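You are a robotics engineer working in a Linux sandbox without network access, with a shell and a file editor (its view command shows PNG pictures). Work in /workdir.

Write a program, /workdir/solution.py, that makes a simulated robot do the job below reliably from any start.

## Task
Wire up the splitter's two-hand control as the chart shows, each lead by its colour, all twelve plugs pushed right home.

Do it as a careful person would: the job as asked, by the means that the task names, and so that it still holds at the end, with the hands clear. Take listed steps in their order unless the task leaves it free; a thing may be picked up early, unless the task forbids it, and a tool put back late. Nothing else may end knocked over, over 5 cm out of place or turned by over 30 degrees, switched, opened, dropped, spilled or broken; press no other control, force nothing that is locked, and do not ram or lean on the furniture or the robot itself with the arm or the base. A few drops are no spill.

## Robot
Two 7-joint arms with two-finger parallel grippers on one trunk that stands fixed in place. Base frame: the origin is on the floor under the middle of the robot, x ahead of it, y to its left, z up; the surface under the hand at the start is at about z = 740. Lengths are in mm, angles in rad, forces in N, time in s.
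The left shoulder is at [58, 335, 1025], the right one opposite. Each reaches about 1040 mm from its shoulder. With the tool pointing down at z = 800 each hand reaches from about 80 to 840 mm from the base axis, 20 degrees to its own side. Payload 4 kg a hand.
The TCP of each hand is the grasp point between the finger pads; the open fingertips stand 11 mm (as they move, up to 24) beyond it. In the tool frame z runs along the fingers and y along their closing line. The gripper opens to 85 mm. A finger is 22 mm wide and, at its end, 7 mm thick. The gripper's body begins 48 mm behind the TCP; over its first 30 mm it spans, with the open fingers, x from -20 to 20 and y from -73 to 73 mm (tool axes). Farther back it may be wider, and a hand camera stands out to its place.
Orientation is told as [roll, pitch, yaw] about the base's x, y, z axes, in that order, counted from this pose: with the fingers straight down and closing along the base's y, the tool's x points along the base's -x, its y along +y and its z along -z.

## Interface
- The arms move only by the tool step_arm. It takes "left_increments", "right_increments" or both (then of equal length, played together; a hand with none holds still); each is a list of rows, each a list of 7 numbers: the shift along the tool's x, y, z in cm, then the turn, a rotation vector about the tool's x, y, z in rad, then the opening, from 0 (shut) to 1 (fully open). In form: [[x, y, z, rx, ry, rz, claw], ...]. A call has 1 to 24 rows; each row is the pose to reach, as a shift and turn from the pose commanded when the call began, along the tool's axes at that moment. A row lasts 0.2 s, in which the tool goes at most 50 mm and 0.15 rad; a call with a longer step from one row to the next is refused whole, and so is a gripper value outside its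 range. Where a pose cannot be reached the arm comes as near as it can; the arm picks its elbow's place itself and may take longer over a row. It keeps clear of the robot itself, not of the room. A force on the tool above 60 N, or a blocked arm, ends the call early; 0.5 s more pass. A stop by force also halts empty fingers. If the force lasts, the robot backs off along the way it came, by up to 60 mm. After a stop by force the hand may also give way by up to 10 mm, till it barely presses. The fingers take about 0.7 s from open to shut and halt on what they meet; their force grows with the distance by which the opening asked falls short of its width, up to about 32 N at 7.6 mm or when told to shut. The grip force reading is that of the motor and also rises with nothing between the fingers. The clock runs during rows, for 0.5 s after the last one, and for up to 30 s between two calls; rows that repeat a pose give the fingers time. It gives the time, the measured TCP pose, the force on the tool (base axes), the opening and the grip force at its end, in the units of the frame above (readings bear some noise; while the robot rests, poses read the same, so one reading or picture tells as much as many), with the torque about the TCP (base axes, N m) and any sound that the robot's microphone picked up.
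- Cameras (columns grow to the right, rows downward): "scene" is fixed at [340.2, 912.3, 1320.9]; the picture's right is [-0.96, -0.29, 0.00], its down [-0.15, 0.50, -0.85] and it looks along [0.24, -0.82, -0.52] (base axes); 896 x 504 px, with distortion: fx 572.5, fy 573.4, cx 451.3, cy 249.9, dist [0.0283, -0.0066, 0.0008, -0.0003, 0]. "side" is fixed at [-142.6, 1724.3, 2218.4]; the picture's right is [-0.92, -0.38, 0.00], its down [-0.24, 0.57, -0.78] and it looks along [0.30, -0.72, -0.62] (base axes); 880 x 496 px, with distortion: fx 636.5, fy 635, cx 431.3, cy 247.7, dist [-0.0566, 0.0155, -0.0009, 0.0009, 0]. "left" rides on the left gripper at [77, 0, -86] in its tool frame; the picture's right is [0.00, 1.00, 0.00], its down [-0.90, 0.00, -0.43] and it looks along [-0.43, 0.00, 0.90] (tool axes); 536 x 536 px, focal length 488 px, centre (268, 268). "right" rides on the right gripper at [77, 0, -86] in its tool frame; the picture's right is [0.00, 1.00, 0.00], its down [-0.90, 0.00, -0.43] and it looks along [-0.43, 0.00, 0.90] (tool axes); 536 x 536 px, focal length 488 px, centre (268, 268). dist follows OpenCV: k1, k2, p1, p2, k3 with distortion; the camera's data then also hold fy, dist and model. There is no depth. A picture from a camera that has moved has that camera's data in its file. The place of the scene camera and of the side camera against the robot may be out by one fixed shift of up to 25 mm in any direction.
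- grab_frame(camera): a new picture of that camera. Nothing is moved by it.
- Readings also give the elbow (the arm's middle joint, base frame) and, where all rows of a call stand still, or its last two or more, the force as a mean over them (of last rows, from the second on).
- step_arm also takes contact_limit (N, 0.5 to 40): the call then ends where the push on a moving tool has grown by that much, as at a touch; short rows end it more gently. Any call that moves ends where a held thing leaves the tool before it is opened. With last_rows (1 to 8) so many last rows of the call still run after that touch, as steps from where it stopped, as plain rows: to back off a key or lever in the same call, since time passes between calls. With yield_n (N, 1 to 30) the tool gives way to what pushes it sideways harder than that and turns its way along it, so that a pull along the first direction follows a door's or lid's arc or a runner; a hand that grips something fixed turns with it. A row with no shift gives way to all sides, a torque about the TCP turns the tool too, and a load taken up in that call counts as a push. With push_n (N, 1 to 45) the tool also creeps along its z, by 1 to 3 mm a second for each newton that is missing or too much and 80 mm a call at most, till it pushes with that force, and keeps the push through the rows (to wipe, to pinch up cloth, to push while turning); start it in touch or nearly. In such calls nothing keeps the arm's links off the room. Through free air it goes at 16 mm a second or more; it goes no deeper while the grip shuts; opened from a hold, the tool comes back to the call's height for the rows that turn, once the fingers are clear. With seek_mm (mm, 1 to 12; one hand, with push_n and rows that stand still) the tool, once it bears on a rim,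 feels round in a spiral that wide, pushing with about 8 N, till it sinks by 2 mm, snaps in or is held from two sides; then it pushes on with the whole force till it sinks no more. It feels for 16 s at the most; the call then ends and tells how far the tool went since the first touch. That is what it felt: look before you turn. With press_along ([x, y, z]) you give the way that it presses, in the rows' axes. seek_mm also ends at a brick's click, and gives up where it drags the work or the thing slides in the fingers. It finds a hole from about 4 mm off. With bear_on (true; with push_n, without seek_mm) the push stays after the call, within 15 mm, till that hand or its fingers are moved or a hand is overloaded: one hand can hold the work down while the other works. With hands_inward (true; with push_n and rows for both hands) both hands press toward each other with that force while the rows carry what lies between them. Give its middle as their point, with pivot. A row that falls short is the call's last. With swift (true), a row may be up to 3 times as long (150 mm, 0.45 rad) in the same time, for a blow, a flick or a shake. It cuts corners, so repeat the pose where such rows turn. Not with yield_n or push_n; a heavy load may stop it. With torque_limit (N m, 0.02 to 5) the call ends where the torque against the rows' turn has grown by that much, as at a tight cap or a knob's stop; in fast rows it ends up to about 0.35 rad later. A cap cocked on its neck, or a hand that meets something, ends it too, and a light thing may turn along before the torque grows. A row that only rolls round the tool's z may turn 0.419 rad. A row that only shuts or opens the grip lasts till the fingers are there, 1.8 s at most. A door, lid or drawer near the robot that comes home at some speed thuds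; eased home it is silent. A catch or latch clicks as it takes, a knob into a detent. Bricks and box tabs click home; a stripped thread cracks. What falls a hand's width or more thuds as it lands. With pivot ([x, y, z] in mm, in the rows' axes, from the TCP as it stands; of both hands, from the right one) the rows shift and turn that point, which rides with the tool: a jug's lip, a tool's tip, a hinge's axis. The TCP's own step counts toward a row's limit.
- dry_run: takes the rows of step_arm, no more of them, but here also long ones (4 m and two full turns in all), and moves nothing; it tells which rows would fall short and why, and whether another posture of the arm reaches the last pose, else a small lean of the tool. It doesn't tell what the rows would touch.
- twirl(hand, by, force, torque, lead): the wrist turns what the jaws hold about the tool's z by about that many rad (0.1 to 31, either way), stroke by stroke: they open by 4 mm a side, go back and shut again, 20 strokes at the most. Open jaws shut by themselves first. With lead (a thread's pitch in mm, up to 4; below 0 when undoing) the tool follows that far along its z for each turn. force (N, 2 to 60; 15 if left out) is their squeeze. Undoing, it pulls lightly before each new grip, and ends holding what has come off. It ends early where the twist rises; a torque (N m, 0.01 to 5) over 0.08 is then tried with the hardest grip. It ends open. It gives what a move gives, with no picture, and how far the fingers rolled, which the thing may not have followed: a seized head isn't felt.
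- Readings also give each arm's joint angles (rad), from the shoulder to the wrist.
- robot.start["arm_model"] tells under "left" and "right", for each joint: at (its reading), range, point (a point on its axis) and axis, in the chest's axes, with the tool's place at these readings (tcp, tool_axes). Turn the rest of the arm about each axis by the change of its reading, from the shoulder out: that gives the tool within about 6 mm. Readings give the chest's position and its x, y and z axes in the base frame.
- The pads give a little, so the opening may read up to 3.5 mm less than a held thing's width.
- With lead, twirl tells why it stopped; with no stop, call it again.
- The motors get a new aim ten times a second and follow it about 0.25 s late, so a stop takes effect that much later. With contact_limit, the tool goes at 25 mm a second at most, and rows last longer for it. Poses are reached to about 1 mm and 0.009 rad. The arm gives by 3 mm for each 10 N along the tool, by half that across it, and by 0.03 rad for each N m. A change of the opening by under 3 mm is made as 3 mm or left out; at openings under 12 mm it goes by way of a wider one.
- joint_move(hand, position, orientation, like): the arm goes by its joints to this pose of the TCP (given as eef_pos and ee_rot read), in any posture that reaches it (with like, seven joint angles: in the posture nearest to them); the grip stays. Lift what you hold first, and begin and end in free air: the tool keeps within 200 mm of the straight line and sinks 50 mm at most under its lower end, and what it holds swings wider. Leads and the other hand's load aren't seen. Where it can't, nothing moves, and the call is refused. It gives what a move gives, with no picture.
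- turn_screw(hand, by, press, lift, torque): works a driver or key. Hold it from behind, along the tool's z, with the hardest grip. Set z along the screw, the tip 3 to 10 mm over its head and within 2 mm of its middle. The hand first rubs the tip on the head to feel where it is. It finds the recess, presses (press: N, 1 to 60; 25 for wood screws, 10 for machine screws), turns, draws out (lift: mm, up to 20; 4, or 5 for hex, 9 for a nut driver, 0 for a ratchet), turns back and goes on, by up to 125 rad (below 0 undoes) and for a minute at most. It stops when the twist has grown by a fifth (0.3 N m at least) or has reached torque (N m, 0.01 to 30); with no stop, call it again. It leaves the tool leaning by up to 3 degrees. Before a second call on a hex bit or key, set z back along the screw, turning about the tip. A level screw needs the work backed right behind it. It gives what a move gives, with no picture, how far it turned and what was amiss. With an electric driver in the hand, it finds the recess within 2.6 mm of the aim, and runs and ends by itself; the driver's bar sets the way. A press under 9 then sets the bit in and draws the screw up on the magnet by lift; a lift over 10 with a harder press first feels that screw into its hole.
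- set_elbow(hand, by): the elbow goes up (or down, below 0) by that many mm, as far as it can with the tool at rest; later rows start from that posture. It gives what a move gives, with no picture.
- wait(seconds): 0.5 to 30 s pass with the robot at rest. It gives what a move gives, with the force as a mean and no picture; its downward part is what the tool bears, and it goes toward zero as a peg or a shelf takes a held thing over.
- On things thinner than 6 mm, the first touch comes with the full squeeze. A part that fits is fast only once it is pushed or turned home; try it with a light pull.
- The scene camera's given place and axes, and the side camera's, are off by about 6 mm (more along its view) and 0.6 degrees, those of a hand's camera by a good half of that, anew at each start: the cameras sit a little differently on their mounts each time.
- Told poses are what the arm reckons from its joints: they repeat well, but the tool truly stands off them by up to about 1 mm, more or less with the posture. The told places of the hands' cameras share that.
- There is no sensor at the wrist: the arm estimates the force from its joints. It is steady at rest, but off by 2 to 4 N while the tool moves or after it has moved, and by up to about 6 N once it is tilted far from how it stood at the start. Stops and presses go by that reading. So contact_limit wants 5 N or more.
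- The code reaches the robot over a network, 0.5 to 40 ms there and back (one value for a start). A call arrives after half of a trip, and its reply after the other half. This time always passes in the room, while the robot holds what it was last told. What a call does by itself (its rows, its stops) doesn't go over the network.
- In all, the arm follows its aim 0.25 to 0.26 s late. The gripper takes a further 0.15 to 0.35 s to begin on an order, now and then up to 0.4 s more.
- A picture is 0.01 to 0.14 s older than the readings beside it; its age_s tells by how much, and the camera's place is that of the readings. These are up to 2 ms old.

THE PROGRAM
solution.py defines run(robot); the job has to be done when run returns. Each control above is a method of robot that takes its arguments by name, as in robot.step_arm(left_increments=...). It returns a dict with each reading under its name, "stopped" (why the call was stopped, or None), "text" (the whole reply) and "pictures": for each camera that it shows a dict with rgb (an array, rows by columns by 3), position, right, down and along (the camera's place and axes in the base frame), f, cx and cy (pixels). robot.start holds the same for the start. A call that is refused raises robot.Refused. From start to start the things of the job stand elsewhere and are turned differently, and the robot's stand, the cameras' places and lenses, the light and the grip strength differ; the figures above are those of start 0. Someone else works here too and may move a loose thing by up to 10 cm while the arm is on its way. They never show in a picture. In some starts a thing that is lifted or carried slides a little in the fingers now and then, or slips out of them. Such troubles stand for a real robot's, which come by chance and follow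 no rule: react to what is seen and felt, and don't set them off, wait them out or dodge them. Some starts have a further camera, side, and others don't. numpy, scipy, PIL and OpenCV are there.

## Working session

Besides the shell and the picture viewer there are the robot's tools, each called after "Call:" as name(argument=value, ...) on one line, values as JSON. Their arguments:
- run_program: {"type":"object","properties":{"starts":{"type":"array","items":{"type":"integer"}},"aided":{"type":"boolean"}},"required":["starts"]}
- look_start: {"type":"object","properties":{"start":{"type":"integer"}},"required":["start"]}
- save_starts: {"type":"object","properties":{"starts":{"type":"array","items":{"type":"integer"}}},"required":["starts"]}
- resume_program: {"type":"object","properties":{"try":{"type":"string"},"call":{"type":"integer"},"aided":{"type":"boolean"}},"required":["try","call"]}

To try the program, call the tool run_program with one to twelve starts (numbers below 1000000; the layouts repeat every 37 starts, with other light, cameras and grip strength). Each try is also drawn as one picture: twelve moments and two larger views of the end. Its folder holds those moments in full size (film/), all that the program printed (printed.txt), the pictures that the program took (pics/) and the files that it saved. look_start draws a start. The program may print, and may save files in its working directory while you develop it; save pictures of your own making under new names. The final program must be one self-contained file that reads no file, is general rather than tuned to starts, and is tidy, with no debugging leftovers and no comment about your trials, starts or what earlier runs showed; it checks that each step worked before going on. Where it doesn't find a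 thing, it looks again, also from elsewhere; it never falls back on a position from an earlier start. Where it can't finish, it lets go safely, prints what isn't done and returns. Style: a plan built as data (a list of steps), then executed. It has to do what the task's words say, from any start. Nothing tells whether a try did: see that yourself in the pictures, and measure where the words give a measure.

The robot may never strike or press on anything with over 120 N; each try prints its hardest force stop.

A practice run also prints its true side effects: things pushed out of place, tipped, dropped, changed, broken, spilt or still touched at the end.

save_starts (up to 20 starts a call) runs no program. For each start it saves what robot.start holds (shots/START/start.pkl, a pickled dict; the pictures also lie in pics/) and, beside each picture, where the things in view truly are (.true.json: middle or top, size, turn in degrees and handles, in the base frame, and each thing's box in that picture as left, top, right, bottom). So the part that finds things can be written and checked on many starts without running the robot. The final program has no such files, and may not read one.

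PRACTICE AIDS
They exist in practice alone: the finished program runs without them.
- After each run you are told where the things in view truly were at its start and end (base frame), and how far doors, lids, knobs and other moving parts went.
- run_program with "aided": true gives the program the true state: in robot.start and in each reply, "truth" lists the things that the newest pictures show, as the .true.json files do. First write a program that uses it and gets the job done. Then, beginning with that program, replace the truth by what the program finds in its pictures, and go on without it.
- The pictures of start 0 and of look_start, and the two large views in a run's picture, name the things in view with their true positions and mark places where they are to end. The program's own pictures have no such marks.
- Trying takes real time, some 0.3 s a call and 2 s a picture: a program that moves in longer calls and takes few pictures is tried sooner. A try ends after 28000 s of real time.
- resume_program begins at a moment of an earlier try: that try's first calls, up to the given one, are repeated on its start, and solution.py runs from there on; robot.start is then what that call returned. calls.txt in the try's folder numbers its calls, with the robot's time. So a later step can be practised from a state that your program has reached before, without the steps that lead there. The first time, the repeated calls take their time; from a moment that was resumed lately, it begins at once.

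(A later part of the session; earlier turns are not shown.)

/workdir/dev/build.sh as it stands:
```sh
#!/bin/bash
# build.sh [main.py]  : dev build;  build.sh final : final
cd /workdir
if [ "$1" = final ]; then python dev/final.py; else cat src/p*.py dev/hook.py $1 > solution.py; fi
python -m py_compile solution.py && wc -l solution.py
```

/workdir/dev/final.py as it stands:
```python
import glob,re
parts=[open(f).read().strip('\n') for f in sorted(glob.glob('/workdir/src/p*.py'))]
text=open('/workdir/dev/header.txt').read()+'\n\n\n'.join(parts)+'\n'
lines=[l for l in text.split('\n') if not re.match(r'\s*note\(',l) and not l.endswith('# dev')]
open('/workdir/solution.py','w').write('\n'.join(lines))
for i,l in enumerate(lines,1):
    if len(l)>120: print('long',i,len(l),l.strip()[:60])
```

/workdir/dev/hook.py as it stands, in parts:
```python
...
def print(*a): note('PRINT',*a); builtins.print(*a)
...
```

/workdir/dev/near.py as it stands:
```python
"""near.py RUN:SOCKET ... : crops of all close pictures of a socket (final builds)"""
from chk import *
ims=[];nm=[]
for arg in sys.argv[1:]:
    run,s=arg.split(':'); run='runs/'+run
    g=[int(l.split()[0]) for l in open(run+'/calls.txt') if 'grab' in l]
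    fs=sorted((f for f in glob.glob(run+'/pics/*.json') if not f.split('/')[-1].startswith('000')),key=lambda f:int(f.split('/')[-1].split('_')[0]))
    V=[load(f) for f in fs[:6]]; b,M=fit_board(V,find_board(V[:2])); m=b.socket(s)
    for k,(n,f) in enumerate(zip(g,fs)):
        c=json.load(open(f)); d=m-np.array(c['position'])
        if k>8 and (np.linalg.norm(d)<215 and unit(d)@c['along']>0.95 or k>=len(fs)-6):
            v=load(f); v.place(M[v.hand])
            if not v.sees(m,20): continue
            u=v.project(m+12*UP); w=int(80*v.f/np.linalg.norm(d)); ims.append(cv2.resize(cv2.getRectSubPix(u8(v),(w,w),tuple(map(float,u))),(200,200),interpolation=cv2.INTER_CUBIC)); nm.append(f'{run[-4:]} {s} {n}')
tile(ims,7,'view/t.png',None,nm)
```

View /workdir/view/t.png

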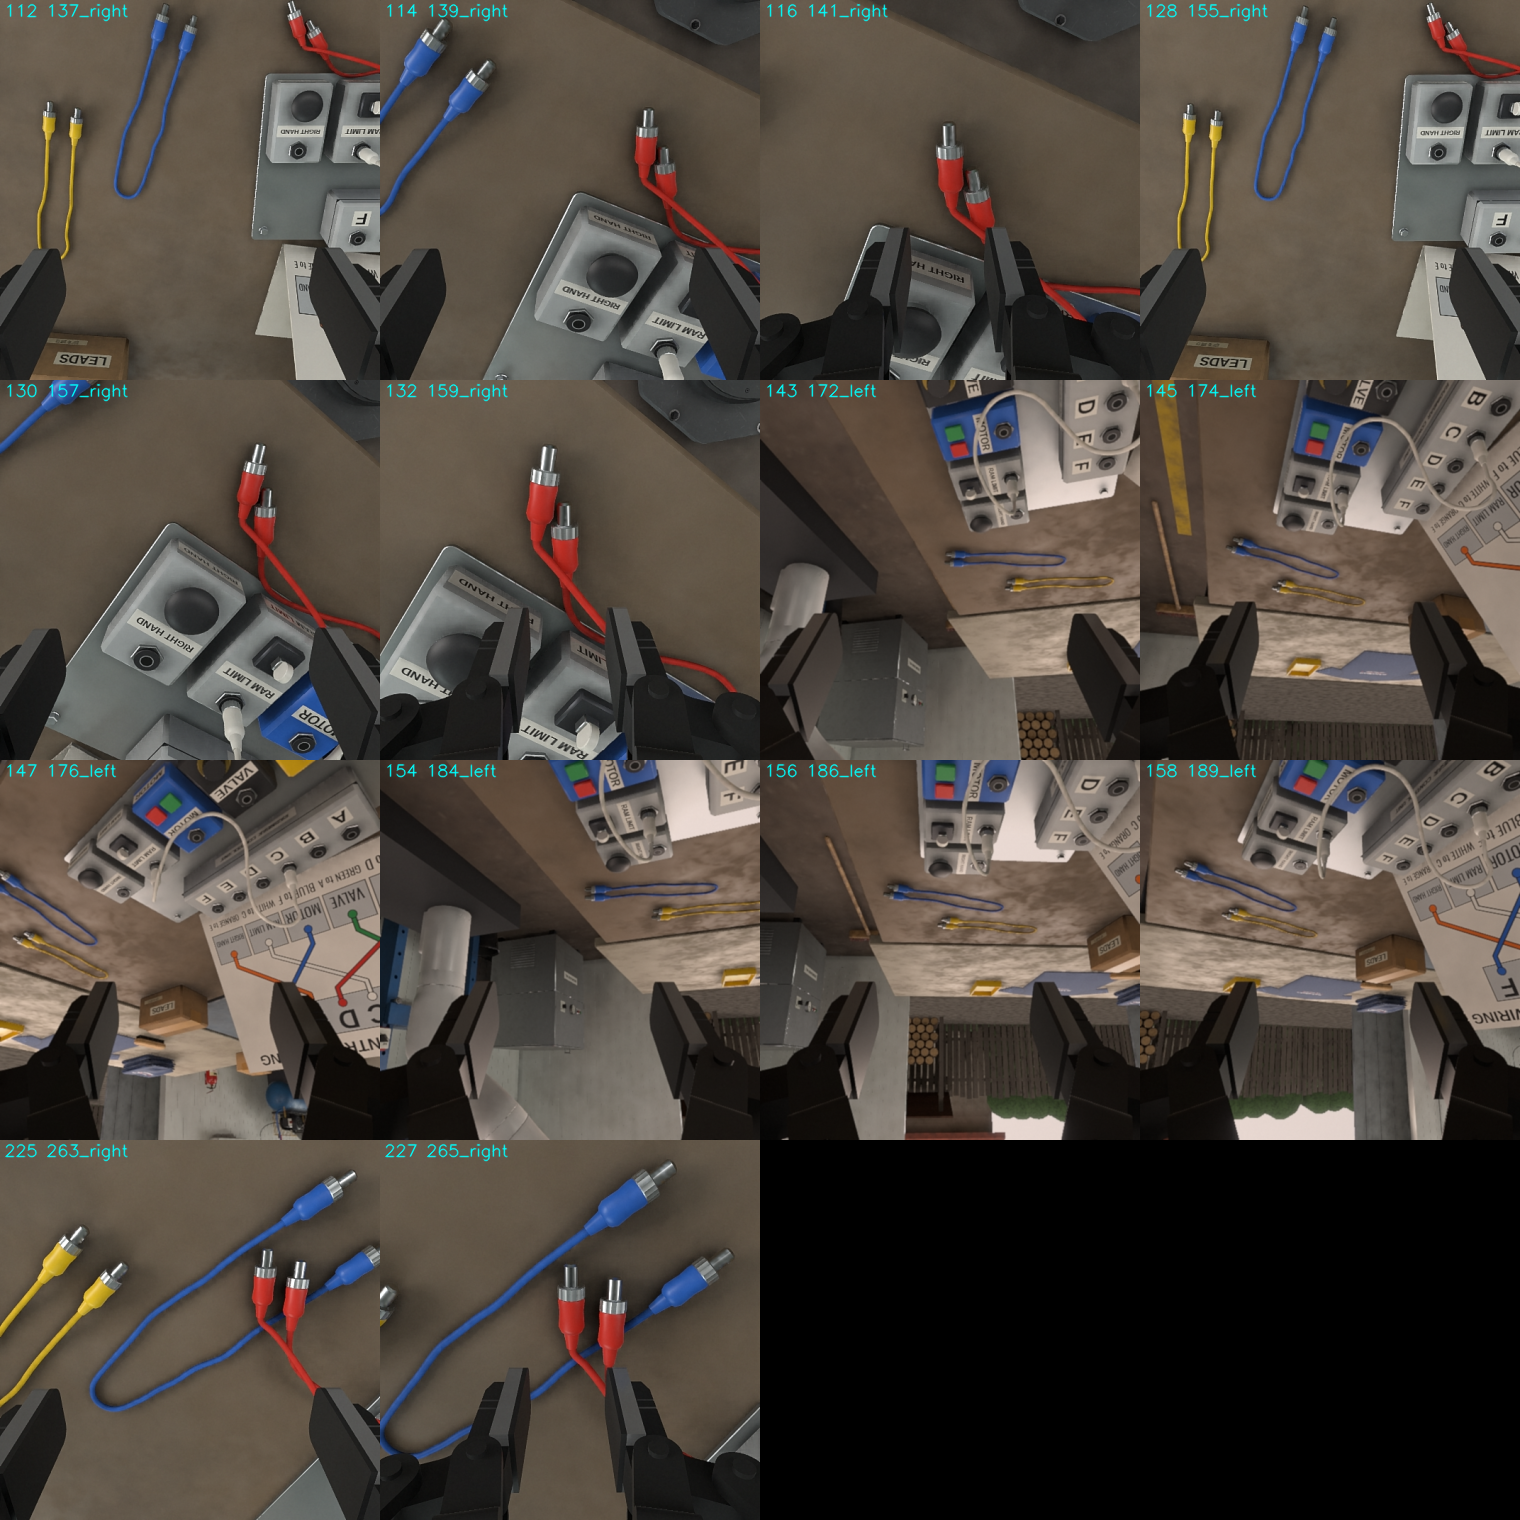

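```bash
cd /workdir
cat > solution.py <<'E'
def run(robot):
    s=robot.start
    print(s.get('stopped'), [ (k,s[k]) for k in s if k.endswith(('force','eef_pos','opening'))])
E
sed -n '112,137p;210,216p' runs/061_start6015/calls.txt | tr '\n' ';'
```

```text
112 219.1 s grab_frame;113 222.2 s step_arm;114 222.2 s grab_frame;115 224.6 s step_arm;116 224.6 s grab_frame;117 228.4 s step_arm;118 229.9 s wait;119 230.6 s joint_move;120 236.0 s step_arm;121 241.3 s step_arm;122 242.1 s step_arm;123 243.7 s joint_move;124 244.4 s joint_move;125 245.2 s joint_move;126 246.8 s step_arm;127 246.9 s grab_frame;128 246.9 s grab_frame;129 250.2 s step_arm;130 250.2 s grab_frame;131 252.6 s step_arm;132 252.7 s grab_frame;133 256.5 s step_arm;134 257.6 s step_arm;135 262.3 s step_arm;136 265.1 s step_arm;137 269.9 s joint_move;210 460.4 s joint_move;211 462.1 s step_arm;212 467.5 s step_arm;213 470.4 s step_arm;214 471.5 s step_arm;215 472.3 s joint_move;216 477.6 s step_arm;
```

Call:
resume_program(try="061_start6015", call=117)

```text
start 6015: the program ran to its end; ended at 228 s after 0 calls; force stops 0; side effects: hc red a is still touched; picture: runs/062_start6015/film.png
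truly, at the start (base frame, mm): green lead middle [657.0, 356.0, 743.0]; green plug middle [530.0, 374.0, 747.0], turned -91.0 degrees; green plug middle [530.0, 340.0, 747.0], turned -91.0 degrees; yellow lead middle [629.0, -521.0, 743.0]; yellow plug middle [510.0, -474.0, 747.0], turned -104.0 degrees; yellow plug middle [502.0, -507.0, 747.0], turned -104.0 degrees; white lead middle [462.0, 111.0, 781.0]; white plug middle [399.0, 214.0, 747.0], turned -123.0 degrees; white plug middle [381.0, 185.0, 747.0], turned -123.0 degrees; red lead middle [440.0, -89.0, 761.0]; red plug middle [408.0, -180.0, 747.0], turned -55.0 degrees; red plug middle [391.0, -206.0, 747.0], turned -65.0 degrees; orange lead middle [519.0, 289.0, 743.0]; orange plug middle [407.0, 351.0, 747.0], turned -112.0 degrees; orange plug middle [395.0, 319.0, 747.0], turned -112.0 degrees; blue lead middle [519.0, -389.0, 743.0]
truly, at the end (base frame, mm): green lead middle [657.0, 356.0, 743.0]; green plug middle [530.0, 374.0, 747.0], turned -91.0 degrees; green plug middle [530.0, 340.0, 747.0], turned -91.0 degrees; yellow lead middle [629.0, -521.0, 743.0]; yellow plug middle [510.0, -474.0, 747.0], turned -104.0 degrees; yellow plug middle [502.0, -507.0, 747.0], turned -104.0 degrees; white lead middle [565.0, -26.0, 829.0]; white plug middle [649.0, 21.0, 812.0], turned 24.0 degrees; white plug middle [532.0, -117.0, 796.0], turned 161.0 degrees; red lead middle [440.0, -89.0, 761.0]; red plug middle [408.0, -180.0, 747.0], turned -54.0 degrees; red plug middle [391.0, -206.0, 748.0], turned -65.0 degrees; orange lead middle [519.0, 289.0, 743.0]; orange plug middle [407.0, 351.0, 747.0], turned -112.0 degrees; orange plug middle [395.0, 319.0, 747.0], turned -112.0 degrees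; blue lead middle [519.0, -389.0, 743.0]
stopped in row 16 (right hand): the force on the tool changed by as much as was asked; the commanded pose now lies on the row's line, as far along as the tool got [('left_eef_pos', [470.2, 330.1, 1099.9]), ('left_wrist_force', [0.5, -0.8, -0.2]), ('left_opening', 85.1), ('left_finger_force', 0.0), ('right_eef_pos', [393.4, -205.7, 778.1]), ('right_wrist_force', [-1.1, 0.0, 2.3]), ('right_opening', 27.5), ('right_finger_force', 0.1)]
```

Call:
resume_program(try="061_start6015", call=134)

```text
start 6015: the program ran to its end; ended at 258 s after 0 calls; force stops 1, the hardest at 60 N; side effects: hc red a is still touched; hc red is still touched; picture: runs/063_start6015/film.png
truly, at the start (base frame, mm): green lead middle [657.0, 356.0, 743.0]; green plug middle [530.0, 374.0, 747.0], turned -91.0 degrees; green plug middle [530.0, 340.0, 747.0], turned -91.0 degrees; yellow lead middle [629.0, -521.0, 743.0]; yellow plug middle [510.0, -474.0, 747.0], turned -104.0 degrees; yellow plug middle [502.0, -507.0, 747.0], turned -104.0 degrees; white lead middle [462.0, 111.0, 781.0]; white plug middle [399.0, 214.0, 747.0], turned -123.0 degrees; white plug middle [381.0, 185.0, 747.0], turned -123.0 degrees; red lead middle [440.0, -89.0, 761.0]; red plug middle [408.0, -180.0, 747.0], turned -55.0 degrees; red plug middle [391.0, -206.0, 747.0], turned -65.0 degrees; orange lead middle [519.0, 289.0, 743.0]; orange plug middle [407.0, 351.0, 747.0], turned -112.0 degrees; orange plug middle [395.0, 319.0, 747.0], turned -112.0 degrees; blue lead middle [519.0, -389.0, 743.0]
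truly, at the end (base frame, mm): green lead middle [657.0, 356.0, 743.0]; green plug middle [530.0, 374.0, 747.0], turned -91.0 degrees; green plug middle [530.0, 340.0, 747.0], turned -91.0 degrees; yellow lead middle [629.0, -521.0, 743.0]; yellow plug middle [510.0, -474.0, 747.0], turned -104.0 degrees; yellow plug middle [502.0, -507.0, 747.0], turned -104.0 degrees; white lead middle [565.0, -26.0, 829.0]; white plug middle [649.0, 21.0, 812.0], turned 24.0 degrees; white plug middle [532.0, -117.0, 796.0], turned 161.0 degrees; red lead middle [438.0, -91.0, 762.0]; red plug middle [406.0, -179.0, 748.0], turned -55.0 degrees; red plug middle [392.0, -205.0, 753.0], turned -72.0 degrees; orange lead middle [519.0, 289.0, 743.0]; orange plug middle [407.0, 351.0, 747.0], turned -112.0 degrees; orange plug middle [395.0, 319.0, 747.0], turned -112.0 degrees; blue lead middle [519.0, -389.0, 743.0]
stopped in row 1 (right hand): the force on the tool passed its limit at 60 N (the readings are from after the stop); the commanded pose is now the measured one [('left_eef_pos', [469.4, 330.2, 1100.1]), ('left_wrist_force', [0.2, -0.7, -0.2]), ('left_mean force', [0.05, -1.31, -0.87]), ('left_opening', 85.1), ('left_finger_force', 0.1), ('right_eef_pos', [412.7, -175.6, 770.5]), ('right_wrist_force', [-1.1, 3.2, 3.2]), ('right_mean force', [1.41, 0.67, 10.63]), ('right_opening', 14.7), ('right_finger_force', 27.8)]
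```

```bash
cd /workdir; dev/build.sh final; cmp solution.py dev/final_v3.py && cmp solution.py runs/061_start6015/solution.py && echo same
```

```text
1378 solution.py
same
```

Call:
run_program(starts=[6033,6035,6038,6039,6041,6044,6047,6048,6050,6053,6056,6059])

```text
start 6033: the program ran to its end; ended at 1146 s after 642 calls; force stops 0; side effects: none; picture: runs/064_start6033/film.png
truly, at the start (base frame, mm): green lead middle [695.0, 259.0, 743.0]; green plug middle [578.0, 308.0, 747.0], turned -105.0 degrees; green plug middle [569.0, 275.0, 747.0], turned -105.0 degrees; yellow lead middle [733.0, -490.0, 743.0]; yellow plug middle [618.0, -545.0, 747.0], turned -57.0 degrees; yellow plug middle [636.0, -574.0, 747.0], turned -57.0 degrees; white lead middle [546.0, 168.0, 768.0]; white plug middle [446.0, 232.0, 747.0], turned -113.0 degrees; white plug middle [432.0, 201.0, 747.0], turned -113.0 degrees; red lead middle [631.0, -328.0, 744.0]; red plug middle [509.0, -299.0, 747.0], turned -96.0 degrees; red plug middle [503.0, -323.0, 747.0], turned -94.0 degrees; orange lead middle [562.0, 327.0, 743.0]; orange plug middle [469.0, 314.0, 747.0], turned -127.0 degrees; orange plug middle [448.0, 287.0, 747.0], turned -127.0 degrees; blue lead middle [586.0, -361.0, 743.0]
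truly, at the end (base frame, mm): green lead middle [605.0, 40.0, 811.0]; green plug middle [699.0, 55.0, 812.0], turned 0.0 degrees; green plug middle [582.0, -11.0, 796.0], turned -73.0 degrees; yellow lead middle [685.0, 113.0, 806.0]; yellow plug middle [582.0, 145.0, 796.0], turned -159.0 degrees; yellow plug middle [699.0, 13.0, 812.0], turned 5.0 degrees; white lead middle [675.0, -143.0, 805.0]; white plug middle [699.0, -30.0, 812.0], turned 154.0 degrees; white plug middle [582.0, -167.0, 796.0], turned 66.0 degrees; red lead middle [693.0, 41.0, 817.0]; red plug middle [582.0, 67.0, 796.0], turned -140.0 degrees; red plug middle [699.0, -71.0, 812.0], turned -12.0 degrees; orange lead middle [709.0, -194.0, 834.0]; orange plug middle [699.0, -113.0, 812.0], turned -51.0 degrees; orange plug middle [582.0, -245.0, 796.0], turned 162.0 degrees; blue lead middle [610.0, -139.0, 811.0]
plug_in: its plug did not go into E.

start 6035: the program ran to its end; ended at 1110 s after 624 calls; force stops 0; side effects: none; picture: runs/064_start6035/film.png
truly, at the start (base frame, mm): green lead middle [634.0, 352.0, 743.0]; green plug middle [507.0, 366.0, 747.0], turned -89.0 degrees; green plug middle [508.0, 332.0, 747.0], turned -89.0 degrees; yellow lead middle [605.0, -484.0, 743.0]; yellow plug middle [483.0, -449.0, 747.0], turned -99.0 degrees; yellow plug middle [478.0, -482.0, 747.0], turned -99.0 degrees; white lead middle [516.0, 273.0, 748.0]; white plug middle [454.0, 192.0, 747.0], turned -71.0 degrees; white plug middle [465.0, 160.0, 747.0], turned -71.0 degrees; red lead middle [559.0, -314.0, 744.0]; red plug middle [455.0, -237.0, 747.0], turned -121.0 degrees; red plug middle [442.0, -267.0, 747.0], turned -116.0 degrees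; orange lead middle [560.0, 409.0, 743.0]; orange plug middle [436.0, 437.0, 747.0], turned -95.0 degrees; orange plug middle [433.0, 403.0, 747.0], turned -95.0 degrees; blue lead middle [567.0, -375.0, 744.0]
truly, at the end (base frame, mm): green lead middle [657.0, 112.0, 802.0]; green plug middle [582.0, 39.0, 796.0], turned -161.0 degrees; green plug middle [699.0, 105.0, 812.0], turned -23.0 degrees; yellow lead middle [686.0, 165.0, 814.0]; yellow plug middle [582.0, 195.0, 796.0], turned -157.0 degrees; yellow plug middle [699.0, 63.0, 812.0], turned 1.0 degrees; white lead middle [701.0, -85.0, 813.0]; white plug middle [699.0, 21.0, 812.0], turned -143.0 degrees; white plug middle [582.0, -117.0, 796.0], turned 120.0 degrees; red lead middle [625.0, 48.0, 828.0]; red plug middle [699.0, -21.0, 812.0], turned -103.0 degrees; red plug middle [582.0, 117.0, 796.0], turned -180.0 degrees; orange lead middle [614.0, -133.0, 829.0]; orange plug middle [582.0, -195.0, 796.0], turned 0.0 degrees; orange plug middle [699.0, -63.0, 812.0], turned -87.0 degrees; blue lead middle [661.0, -113.0, 810.0]

start 6038: the program ran to its end; ended at 1116 s after 618 calls; force stops 0; side effects: none; picture: runs/064_start6038/film.png
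truly, at the start (base frame, mm): green lead middle [684.0, 520.0, 743.0]; green plug middle [561.0, 466.0, 747.0], turned -59.0 degrees; green plug middle [605.0, 423.0, 747.0], turned -53.0 degrees; yellow lead middle [704.0, -293.0, 743.0]; yellow plug middle [578.0, -316.0, 747.0], turned -72.0 degrees; yellow plug middle [589.0, -348.0, 747.0], turned -72.0 degrees; white lead middle [560.0, 367.0, 743.0]; white plug middle [435.0, 391.0, 747.0], turned -93.0 degrees; white plug middle [433.0, 357.0, 747.0], turned -93.0 degrees; red lead middle [623.0, -173.0, 743.0]; red plug middle [494.0, -165.0, 747.0], turned -81.0 degrees; red plug middle [499.0, -198.0, 747.0], turned -81.0 degrees; orange lead middle [587.0, 513.0, 744.0]; orange plug middle [463.0, 546.0, 747.0], turned -95.0 degrees; orange plug middle [459.0, 511.0, 747.0], turned -99.0 degrees; blue lead middle [607.0, -267.0, 743.0]
truly, at the end (base frame, mm): green lead middle [606.0, 191.0, 811.0]; green plug middle [699.0, 205.0, 812.0], turned 0.0 degrees; green plug middle [582.0, 139.0, 796.0], turned -84.0 degrees; yellow lead middle [686.0, 263.0, 805.0]; yellow plug middle [582.0, 295.0, 796.0], turned -158.0 degrees; yellow plug middle [699.0, 163.0, 812.0], turned -5.0 degrees; white lead middle [619.0, 68.0, 812.0]; white plug middle [582.0, -17.0, 796.0], turned -2.0 degrees; white plug middle [699.0, 121.0, 812.0], turned -74.0 degrees; red lead middle [695.0, 188.0, 822.0]; red plug middle [582.0, 217.0, 796.0], turned -168.0 degrees; red plug middle [699.0, 79.0, 812.0], turned -18.0 degrees; orange lead middle [681.0, -57.0, 809.0]; orange plug middle [582.0, -95.0, 796.0], turned -134.0 degrees; orange plug middle [699.0, 37.0, 812.0], turned -4.0 degrees; blue lead middle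 [669.0, 28.0, 841.0]
Not done: no plug is known to be home in VALVE

start 6039: the program ran to its end; ended at 1277 s after 688 calls; force stops 0; side effects: none; picture: runs/064_start6039/film.png
truly, at the start (base frame, mm): green lead middle [576.0, 399.0, 744.0]; green plug middle [450.0, 418.0, 747.0], turned -90.0 degrees; green plug middle [450.0, 384.0, 747.0], turned -90.0 degrees; yellow lead middle [624.0, -337.0, 743.0]; yellow plug middle [498.0, -361.0, 747.0], turned -72.0 degrees; yellow plug middle [509.0, -393.0, 747.0], turned -72.0 degrees; white lead middle [601.0, 349.0, 744.0]; white plug middle [481.0, 334.0, 747.0], turned -73.0 degrees; white plug middle [478.0, 300.0, 747.0], turned -74.0 degrees; red lead middle [676.0, -200.0, 743.0]; red plug middle [549.0, -224.0, 747.0], turned -55.0 degrees; red plug middle [568.0, -252.0, 747.0], turned -55.0 degrees; orange lead middle [547.0, 557.0, 743.0]; orange plug middle [422.0, 531.0, 747.0], turned -71.0 degrees; orange plug middle [433.0, 499.0, 747.0], turned -71.0 degrees; blue lead middle [508.0, -310.0, 743.0]
truly, at the end (base frame, mm): green lead middle [597.0, 172.0, 806.0]; green plug middle [649.0, 155.0, 812.0], turned -92.0 degrees; green plug middle [532.0, 89.0, 796.0], turned -64.0 degrees; yellow lead middle [637.0, 212.0, 805.0]; yellow plug middle [532.0, 245.0, 796.0], turned -156.0 degrees; yellow plug middle [649.0, 113.0, 812.0], turned -10.0 degrees; white lead middle [637.0, -42.0, 806.0]; white plug middle [649.0, 70.0, 812.0], turned 159.0 degrees; white plug middle [532.0, -67.0, 796.0], turned -23.0 degrees; red lead middle [621.0, 126.0, 819.0]; red plug middle [532.0, 167.0, 796.0], turned 95.0 degrees; red plug middle [649.0, 29.0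, 812.0], turned -48.0 degrees; orange lead middle [565.0, -83.0, 830.0]; orange plug middle [532.0, -145.0, 796.0], turned -2.0 degrees; orange plug middle [649.0, -13.0, 812.0], turned -81.0 degrees; blue lead middle [609.0, -64.0, 812.0]
plug_in: its plug did not go into A.

start 6041: the program ran to its end; ended at 1218 s after 679 calls; force stops 0; side effects: none; picture: runs/064_start6041/film.png
truly, at the start (base frame, mm): green lead middle [674.0, 272.0, 743.0]; green plug middle [546.0, 278.0, 747.0], turned -85.0 degrees; green plug middle [549.0, 245.0, 747.0], turned -85.0 degrees; yellow lead middle [620.0, -500.0, 743.0]; yellow plug middle [500.0, -544.0, 747.0], turned -63.0 degrees; yellow plug middle [515.0, -574.0, 747.0], turned -63.0 degrees; white lead middle [515.0, 170.0, 743.0]; white plug middle [389.0, 158.0, 747.0], turned -79.0 degrees; white plug middle [396.0, 124.0, 747.0], turned -79.0 degrees; red lead middle [645.0, -370.0, 743.0]; red plug middle [517.0, -377.0, 747.0], turned -75.0 degrees; red plug middle [526.0, -410.0, 747.0], turned -75.0 degrees; orange lead middle [686.0, 390.0, 743.0]; orange plug middle [562.0, 362.0, 747.0], turned -70.0 degrees; orange plug middle [573.0, 330.0, 747.0], turned -70.0 degrees; blue lead middle [515.0, -427.0, 745.0]
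truly, at the end (base frame, mm): green lead middle [607.0, 13.0, 802.0]; green plug middle [532.0, -61.0, 796.0], turned -161.0 degrees; green plug middle [649.0, 5.0, 812.0], turned -23.0 degrees; yellow lead middle [565.0, 29.0, 829.0]; yellow plug middle [649.0, -37.0, 812.0], turned -98.0 degrees; yellow plug middle [532.0, 95.0, 796.0], turned 180.0 degrees; white lead middle [584.0, -122.0, 803.0]; white plug middle [532.0, -217.0, 796.0], turned -17.0 degrees; white plug middle [649.0, -80.0, 812.0], turned -67.0 degrees; red lead middle [567.0, -53.0, 830.0]; red plug middle [649.0, -121.0, 812.0], turned -111.0 degrees; red plug middle [532.0, 17.0, 796.0], turned 174.0 degrees; orange lead middle [637.0, -262.0, 805.0]; orange plug middle [649.0, -163.0, 812.0], turned -164.0 degrees; orange plug middle [532.0, -295.0, 796.0], turned -21.0 degrees; blue lead middle [561.0, -186.0, 811.0]
plug_in: its plug did not go into MOTOR.

start 6044: the program ran to its end; ended at 1260 s after 701 calls; force stops 0; side effects: none; picture: runs/064_start6044/film.png
truly, at the start (base frame, mm): green lead middle [630.0, 335.0, 744.0]; green plug middle [499.0, 346.0, 748.0], turned -88.0 degrees; green plug middle [510.0, 299.0, 747.0], turned -82.0 degrees; yellow lead middle [648.0, -456.0, 743.0]; yellow plug middle [523.0, -456.0, 747.0], turned -82.0 degrees; yellow plug middle [525.0, -499.0, 747.0], turned -78.0 degrees; white lead middle [697.0, 253.0, 743.0]; white plug middle [573.0, 250.0, 747.0], turned -81.0 degrees; white plug middle [572.0, 214.0, 747.0], turned -76.0 degrees; red lead middle [514.0, -351.0, 743.0]; red plug middle [396.0, -302.0, 747.0], turned -105.0 degrees; red plug middle [388.0, -335.0, 747.0], turned -105.0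 degrees; orange lead middle [530.0, 354.0, 743.0]; orange plug middle [406.0, 324.0, 747.0], turned -71.0 degrees; orange plug middle [419.0, 292.0, 747.0], turned -74.0 degrees; blue lead middle [534.0, -504.0, 743.0]
truly, at the end (base frame, mm): green lead middle [552.0, 37.0, 819.0]; green plug middle [649.0, 55.0, 812.0], turned 1.0 degrees; green plug middle [532.0, -11.0, 796.0], turned -85.0 degrees; yellow lead middle [609.0, 94.0, 806.0]; yellow plug middle [649.0, 13.0, 812.0], turned -95.0 degrees; yellow plug middle [532.0, 145.0, 796.0], turned -137.0 degrees; white lead middle [643.0, -142.0, 819.0]; white plug middle [649.0, -30.0, 812.0], turned -166.0 degrees; white plug middle [532.0, -167.0, 796.0], turned -23.0 degrees; red lead middle [572.0, -15.0, 821.0]; red plug middle [649.0, -71.0, 812.0], turned -101.0 degrees; red plug middle [532.0, 67.0, 796.0], turned 175.0 degrees; orange lead middle [562.0, -181.0, 830.0]; orange plug middle [532.0, -245.0, 796.0], turned -1.0 degrees; orange plug middle [649.0, -113.0, 812.0], turned -88.0 degrees; blue lead middle [608.0, -165.0, 813.0]
plug_in: its plug did not go into VALVE.

start 6047: the program ran to its end; ended at 1121 s after 616 calls; force stops 0; side effects: none; picture: runs/064_start6047/film.png
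truly, at the start (base frame, mm): green lead middle [599.0, 293.0, 743.0]; green plug middle [474.0, 316.0, 747.0], turned -93.0 degrees; green plug middle [472.0, 282.0, 747.0], turned -93.0 degrees; yellow lead middle [650.0, -465.0, 745.0]; yellow plug middle [525.0, -479.0, 747.0], turned 94.0 degrees; yellow plug middle [535.0, -515.0, 748.0], turned 118.0 degrees; white lead middle [702.0, 213.0, 743.0]; white plug middle [589.0, 258.0, 747.0], turned -116.0 degrees; white plug middle [574.0, 228.0, 747.0], turned -116.0 degrees; red lead middle [659.0, -299.0, 745.0]; red plug middle [530.0, -297.0, 747.0], turned -65.0 degrees; red plug middle [545.0, -327.0, 747.0], turned -65.0 degrees; orange lead middle [674.0, 401.0, 743.0]; orange plug middle [548.0, 419.0, 747.0], turned -91.0 degrees; orange plug middle [547.0, 385.0, 747.0], turned -91.0 degrees; blue lead middle [575.0, -375.0, 743.0]
truly, at the end (base frame, mm): green lead middle [660.0, 64.0, 802.0]; green plug middle [582.0, -11.0, 796.0], turned -163.0 degrees; green plug middle [699.0, 55.0, 812.0], turned -23.0 degrees; yellow lead middle [614.0, 88.0, 811.0]; yellow plug middle [582.0, 145.0, 796.0], turned -4.0 degrees; yellow plug middle [699.0, 13.0, 812.0], turned 89.0 degrees; white lead middle [624.0, -107.0, 815.0]; white plug middle [582.0, -167.0, 796.0], turned -17.0 degrees; white plug middle [699.0, -30.0, 812.0], turned -49.0 degrees; red lead middle [635.0, 18.0, 819.0]; red plug middle [582.0, 67.0, 796.0], turned 60.0 degrees; red plug middle [699.0, -71.0, 812.0], turned 51.0 degrees; orange lead middle [680.0, -214.0, 806.0]; orange plug middle [699.0, -113.0, 812.0], turned 159.0 degrees; orange plug middle [582.0, -245.0, 796.0], turned -23.0 degrees; blue lead middle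 [661.0, -160.0, 803.0]

start 6048: the program ran to its end; ended at 1249 s after 699 calls; force stops 0; side effects: none; picture: runs/064_start6048/film.png
truly, at the start (base frame, mm): green lead middle [659.0, 388.0, 743.0]; green plug middle [532.0, 374.0, 747.0], turned -76.0 degrees; green plug middle [540.0, 341.0, 747.0], turned -76.0 degrees; yellow lead middle [650.0, -405.0, 743.0]; yellow plug middle [532.0, -454.0, 747.0], turned -60.0 degrees; yellow plug middle [549.0, -483.0, 747.0], turned -60.0 degrees; white lead middle [638.0, 270.0, 743.0]; white plug middle [514.0, 297.0, 747.0], turned -95.0 degrees; white plug middle [511.0, 263.0, 747.0], turned -95.0 degrees; red lead middle [439.0, -249.0, 747.0]; red plug middle [404.0, -162.0, 747.0], turned -57.0 degrees; red plug middle [422.0, -190.0, 747.0], turned -58.0 degrees; orange lead middle [537.0, 318.0, 746.0]; orange plug middle [413.0, 332.0, 747.0], turned -92.0 degrees; orange plug middle [412.0, 298.0, 747.0], turned -92.0 degrees; blue lead middle [520.0, -278.0, 743.0]
truly, at the end (base frame, mm): green lead middle [609.0, 117.0, 809.0]; green plug middle [532.0, 39.0, 796.0], turned -165.0 degrees; green plug middle [649.0, 105.0, 812.0], turned -23.0 degrees; yellow lead middle [632.0, 163.0, 808.0]; yellow plug middle [532.0, 195.0, 796.0], turned -157.0 degrees; yellow plug middle [649.0, 63.0, 812.0], turned 10.0 degrees; white lead middle [640.0, -92.0, 811.0]; white plug middle [649.0, 20.0, 812.0], turned -168.0 degrees; white plug middle [532.0, -117.0, 796.0], turned -20.0 degrees; red lead middle [644.0, 88.0, 790.0]; red plug middle [649.0, -21.0, 812.0], turned -18.0 degrees; red plug middle [532.0, 117.0, 796.0], turned 88.0 degrees; orange lead middle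 [636.0, -161.0, 804.0]; orange plug middle [649.0, -63.0, 812.0], turned -179.0 degrees; orange plug middle [532.0, -195.0, 796.0], turned 3.0 degrees; blue lead middle [609.0, -114.0, 814.0]
plug_in: its plug did not go into STOP.

start 6050: the program ran to its end; ended at 1654 s after 886 calls; force stops 0; side effects: none; picture: runs/064_start6050/film.png
truly, at the start (base frame, mm): green lead middle [713.0, 402.0, 743.0]; green plug middle [585.0, 412.0, 747.0], turned -86.0 degrees; green plug middle [587.0, 378.0, 747.0], turned -86.0 degrees; yellow lead middle [578.0, -368.0, 743.0]; yellow plug middle [451.0, -356.0, 747.0], turned -88.0 degrees; yellow plug middle [452.0, -390.0, 747.0], turned -88.0 degrees; white lead middle [566.0, 327.0, 743.0]; white plug middle [448.0, 285.0, 747.0], turned -66.0 degrees; white plug middle [462.0, 254.0, 747.0], turned -66.0 degrees; red lead middle [491.0, -181.0, 744.0]; red plug middle [433.0, -108.0, 747.0], turned -55.0 degrees; red plug middle [453.0, -136.0, 747.0], turned -55.0 degrees; orange lead middle [602.0, 433.0, 743.0]; orange plug middle [482.0, 445.0, 747.0], turned -102.0 degrees; orange plug middle [474.0, 412.0, 747.0], turned -102.0 degrees; blue lead middle [674.0, -295.0, 743.0]
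truly, at the end (base frame, mm): green lead middle [605.0, 146.0, 813.0]; green plug middle [699.0, 155.0, 812.0], turned -1.0 degrees; green plug middle [582.0, 89.0, 796.0], turned -83.0 degrees; yellow lead middle [688.0, 212.0, 805.0]; yellow plug middle [582.0, 245.0, 796.0], turned -156.0 degrees; yellow plug middle [699.0, 113.0, 812.0], turned -14.0 degrees; white lead middle [692.0, -30.0, 825.0]; white plug middle [699.0, 71.0, 812.0], turned -128.0 degrees; white plug middle [582.0, -67.0, 796.0], turned -52.0 degrees; red lead middle [609.0, 56.0, 802.0]; red plug middle [582.0, 167.0, 796.0], turned 135.0 degrees; red plug middle [699.0, 29.0, 812.0], turned -90.0 degrees; orange lead middle [695.0, -100.0, 815.0]; orange plug middle [699.0, -13.0, 812.0], turned -122.0 degrees; orange plug middle [582.0, -145.0, 796.0], turned -30.0 degrees; blue lead middle [616.0, -37.0, 808.0]
plug_in: its plug did not go into MOTOR.
plug_in: its plug did not go into MOTOR.
plug_in: its plug did not go into MOTOR.

start 6053: the program ran to its end; ended at 1102 s after 615 calls; force stops 0; side effects: none; picture: runs/064_start6053/film.png
truly, at the start (base frame, mm): green lead middle [649.0, 363.0, 743.0]; green plug middle [529.0, 404.0, 747.0], turned -101.0 degrees; green plug middle [522.0, 371.0, 747.0], turned -101.0 degrees; yellow lead middle [526.0, -433.0, 743.0]; yellow plug middle [414.0, -373.0, 747.0], turned -110.0 degrees; yellow plug middle [402.0, -405.0, 747.0], turned -110.0 degrees; white lead middle [559.0, 290.0, 754.0]; white plug middle [454.0, 334.0, 747.0], turned -128.0 degrees; white plug middle [433.0, 307.0, 747.0], turned -128.0 degrees; red lead middle [456.0, -210.0, 747.0]; red plug middle [413.0, -98.0,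 747.0], turned -102.0 degrees; red plug middle [406.0, -131.0, 747.0], turned -102.0 degrees; orange lead middle [573.0, 568.0, 743.0]; orange plug middle [455.0, 519.0, 747.0], turned -60.0 degrees; orange plug middle [472.0, 490.0, 747.0], turned -60.0 degrees; blue lead middle [530.0, -228.0, 743.0]
truly, at the end (base frame, mm): green lead middle [555.0, 140.0, 811.0]; green plug middle [649.0, 155.0, 813.0], turned 0.0 degrees; green plug middle [532.0, 89.0, 796.0], turned -88.0 degrees; yellow lead middle [637.0, 213.0, 805.0]; yellow plug middle [532.0, 245.0, 796.0], turned -155.0 degrees; yellow plug middle [649.0, 113.0, 812.0], turned -10.0 degrees; white lead middle [607.0, -11.0, 824.0]; white plug middle [532.0, -67.0, 796.0], turned 168.0 degrees; white plug middle [649.0, 70.0, 812.0], turned -68.0 degrees; red lead middle [659.0, 110.0, 820.0]; red plug middle [532.0, 167.0, 796.0], turned 15.0 degrees; red plug middle [649.0, 29.0, 812.0], turned -84.0 degrees; orange lead middle [638.0, -113.0, 806.0]; orange plug middle [649.0, -13.0, 812.0], turned -164.0 degrees; orange plug middle [532.0, -145.0, 796.0], turned -22.0 degrees; blue lead middle [605.0, -79.0, 820.0]
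take_hanging: stopped in row 9 (right hand): the held thing left the tool; the commanded pose is now the measured one.

start 6056: the program ran to its end; ended at 1351 s after 738 calls; force stops 0; side effects: none; picture: runs/064_start6056/film.png
truly, at the start (base frame, mm): green lead middle [629.0, 380.0, 743.0]; green plug middle [503.0, 366.0, 747.0], turned -76.0 degrees; green plug middle [511.0, 333.0, 747.0], turned -76.0 degrees; yellow lead middle [555.0, -505.0, 743.0]; yellow plug middle [452.0, -430.0, 747.0], turned -118.0 degrees; yellow plug middle [435.0, -460.0, 747.0], turned -118.0 degrees; white lead middle [494.0, 254.0, 744.0]; white plug middle [376.0, 232.0, 747.0], turned -87.0 degrees; white plug middle [378.0, 198.0, 747.0], turned -87.0 degrees; red lead middle [554.0, -323.0, 743.0]; red plug middle [447.0, -254.0, 747.0], turned -115.0 degrees; red plug middle [433.0, -285.0, 747.0], turned -115.0 degrees; orange lead middle [694.0, 482.0, 743.0]; orange plug middle [569.0, 459.0, 747.0], turned -72.0 degrees; orange plug middle [579.0, 427.0, 747.0], turned -72.0 degrees; blue lead middle [686.0, -402.0, 744.0]
truly, at the end (base frame, mm): green lead middle [556.0, 96.0, 811.0]; green plug middle [649.0, 105.0, 812.0], turned -14.0 degrees; green plug middle [532.0, 39.0, 796.0], turned -86.0 degrees; yellow lead middle [582.0, 138.0, 808.0]; yellow plug middle [649.0, 63.0, 812.0], turned -102.0 degrees; yellow plug middle [532.0, 195.0, 796.0], turned -179.0 degrees; white lead middle [618.0, -76.0, 822.0]; white plug middle [649.0, 21.0, 812.0], turned -105.0 degrees; white plug middle [532.0, -117.0, 796.0], turned 71.0 degrees; red lead middle [644.0, 89.0, 824.0]; red plug middle [532.0, 117.0, 796.0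], turned -157.0 degrees; red plug middle [649.0, -20.0, 812.0], turned -16.0 degrees; orange lead middle [637.0, -162.0, 805.0]; orange plug middle [649.0, -63.0, 812.0], turned -160.0 degrees; orange plug middle [532.0, -195.0, 796.0], turned -22.0 degrees; blue lead middle [567.0, -103.0, 815.0]
plug_in: its plug did not go into F.

start 6059: the program ran to its end; ended at 1065 s after 592 calls; force stops 0; side effects: none; picture: runs/064_start6059/film.png
truly, at the start (base frame, mm): green lead middle [529.0, 409.0, 743.0]; green plug middle [402.0, 422.0, 747.0], turned -88.0 degrees; green plug middle [403.0, 388.0, 747.0], turned -88.0 degrees; yellow lead middle [655.0, -370.0, 743.0]; yellow plug middle [531.0, -339.0, 747.0], turned -96.0 degrees; yellow plug middle [527.0, -372.0, 747.0], turned -97.0 degrees; white lead middle [481.0, 322.0, 744.0]; white plug middle [394.0, 245.0, 747.0], turned -59.0 degrees; white plug middle [412.0, 216.0, 747.0], turned -59.0 degrees; red lead middle [604.0, -252.0, 743.0]; red plug middle [482.0, -214.0, 747.0], turned -103.0 degrees; red plug middle [477.0, -246.0, 747.0], turned -102.0 degrees; orange lead middle [682.0, 471.0, 743.0]; orange plug middle [561.0, 513.0, 747.0], turned -102.0 degrees; orange plug middle [555.0, 480.0, 747.0], turned -102.0 degrees; blue lead middle [581.0, -281.0, 746.0]
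truly, at the end (base frame, mm): green lead middle [607.0, 168.0, 810.0]; green plug middle [532.0, 89.0, 796.0], turned -162.0 degrees; green plug middle [649.0, 155.0, 812.0], turned -24.0 degrees; yellow lead middle [638.0, 211.0, 805.0]; yellow plug middle [532.0, 245.0, 796.0], turned -159.0 degrees; yellow plug middle [649.0, 113.0, 812.0], turned -16.0 degrees; white lead middle [639.0, -13.0, 823.0]; white plug middle [532.0, -67.0, 796.0], turned 119.0 degrees; white plug middle [649.0, 71.0, 812.0], turned -74.0 degrees; red lead middle [642.0, 142.0, 818.0]; red plug middle [532.0, 167.0, 796.0], turned -157.0 degrees; red plug middle [649.0, 29.0, 812.0], turned -16.0 degrees; orange lead middle [638.0, -112.0, 806.0]; orange plug middle [649.0, -13.0, 812.0], turned -165.0 degrees; orange plug middle [532.0, -145.0, 796.0], turned -22.0 degrees; blue lead middle [611.0, -68.0, 816.0]
```

```bash
cd /workdir; cmp solution.py dev/final_v3.py && echo same; python dev/chk.py runs/064_* 2>&1 | cut -d'|' -f1; cp view/t.png view/t1.png; python dev/near.py 064_start6038:VALVE 064_start6053:A 064_start6050:MOTOR
```

```text
same
064_start6033  F end 0.75(1.9) close 1.00(2.0); MOTOR end 0.50(1.8) close 0.25(1.9); 
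064_start6035  F end 0.25(2.0) close 1.00(2.0); MOTOR end 0.75(1.8) close 0.00(1.8); 
064_start6038  F end 1.00(1.6) close -0.50(1.9); MOTOR end 2.25(1.5) close -0.25(1.4); 
064_start6039  F end 0.50(2.1) close 0.75(2.0); MOTOR end 0.25(1.7) close 0.00(1.8); 
064_start6041  F end 0.00(2.0) close 0.75(2.0); MOTOR end 0.00(1.7) close 0.25(1.6); 
064_start6044  F end 0.25(1.9) close 0.50(2.0); MOTOR end 0.50(1.8) close 1.25(1.8); 
064_start6047  F end 0.75(2.0) close -0.50(2.0); MOTOR end 1.25(1.7) close 0.75(1.4); 
064_start6048  F end 0.00(2.0) close 0.25(2.0); MOTOR end -0.25(1.8) close 0.50(1.9); 
064_start6050  F end 0.75(1.9) close 0.50(2.0); MOTOR end 0.75(1.7) close 0.50(1.8); 
064_start6053  F end 0.50(2.0) close -0.25(1.9); MOTOR end 0.75(1.8) close 0.00(1.9); 
064_start6056  F end 0.25(2.0) close 0.75(2.0); MOTOR end 0.25(1.7) close 0.00(1.7); 
064_start6059  F end 0.75(2.0) close -0.75(2.0); MOTOR end -1.00(1.8) close 0.25(1.9); 
```

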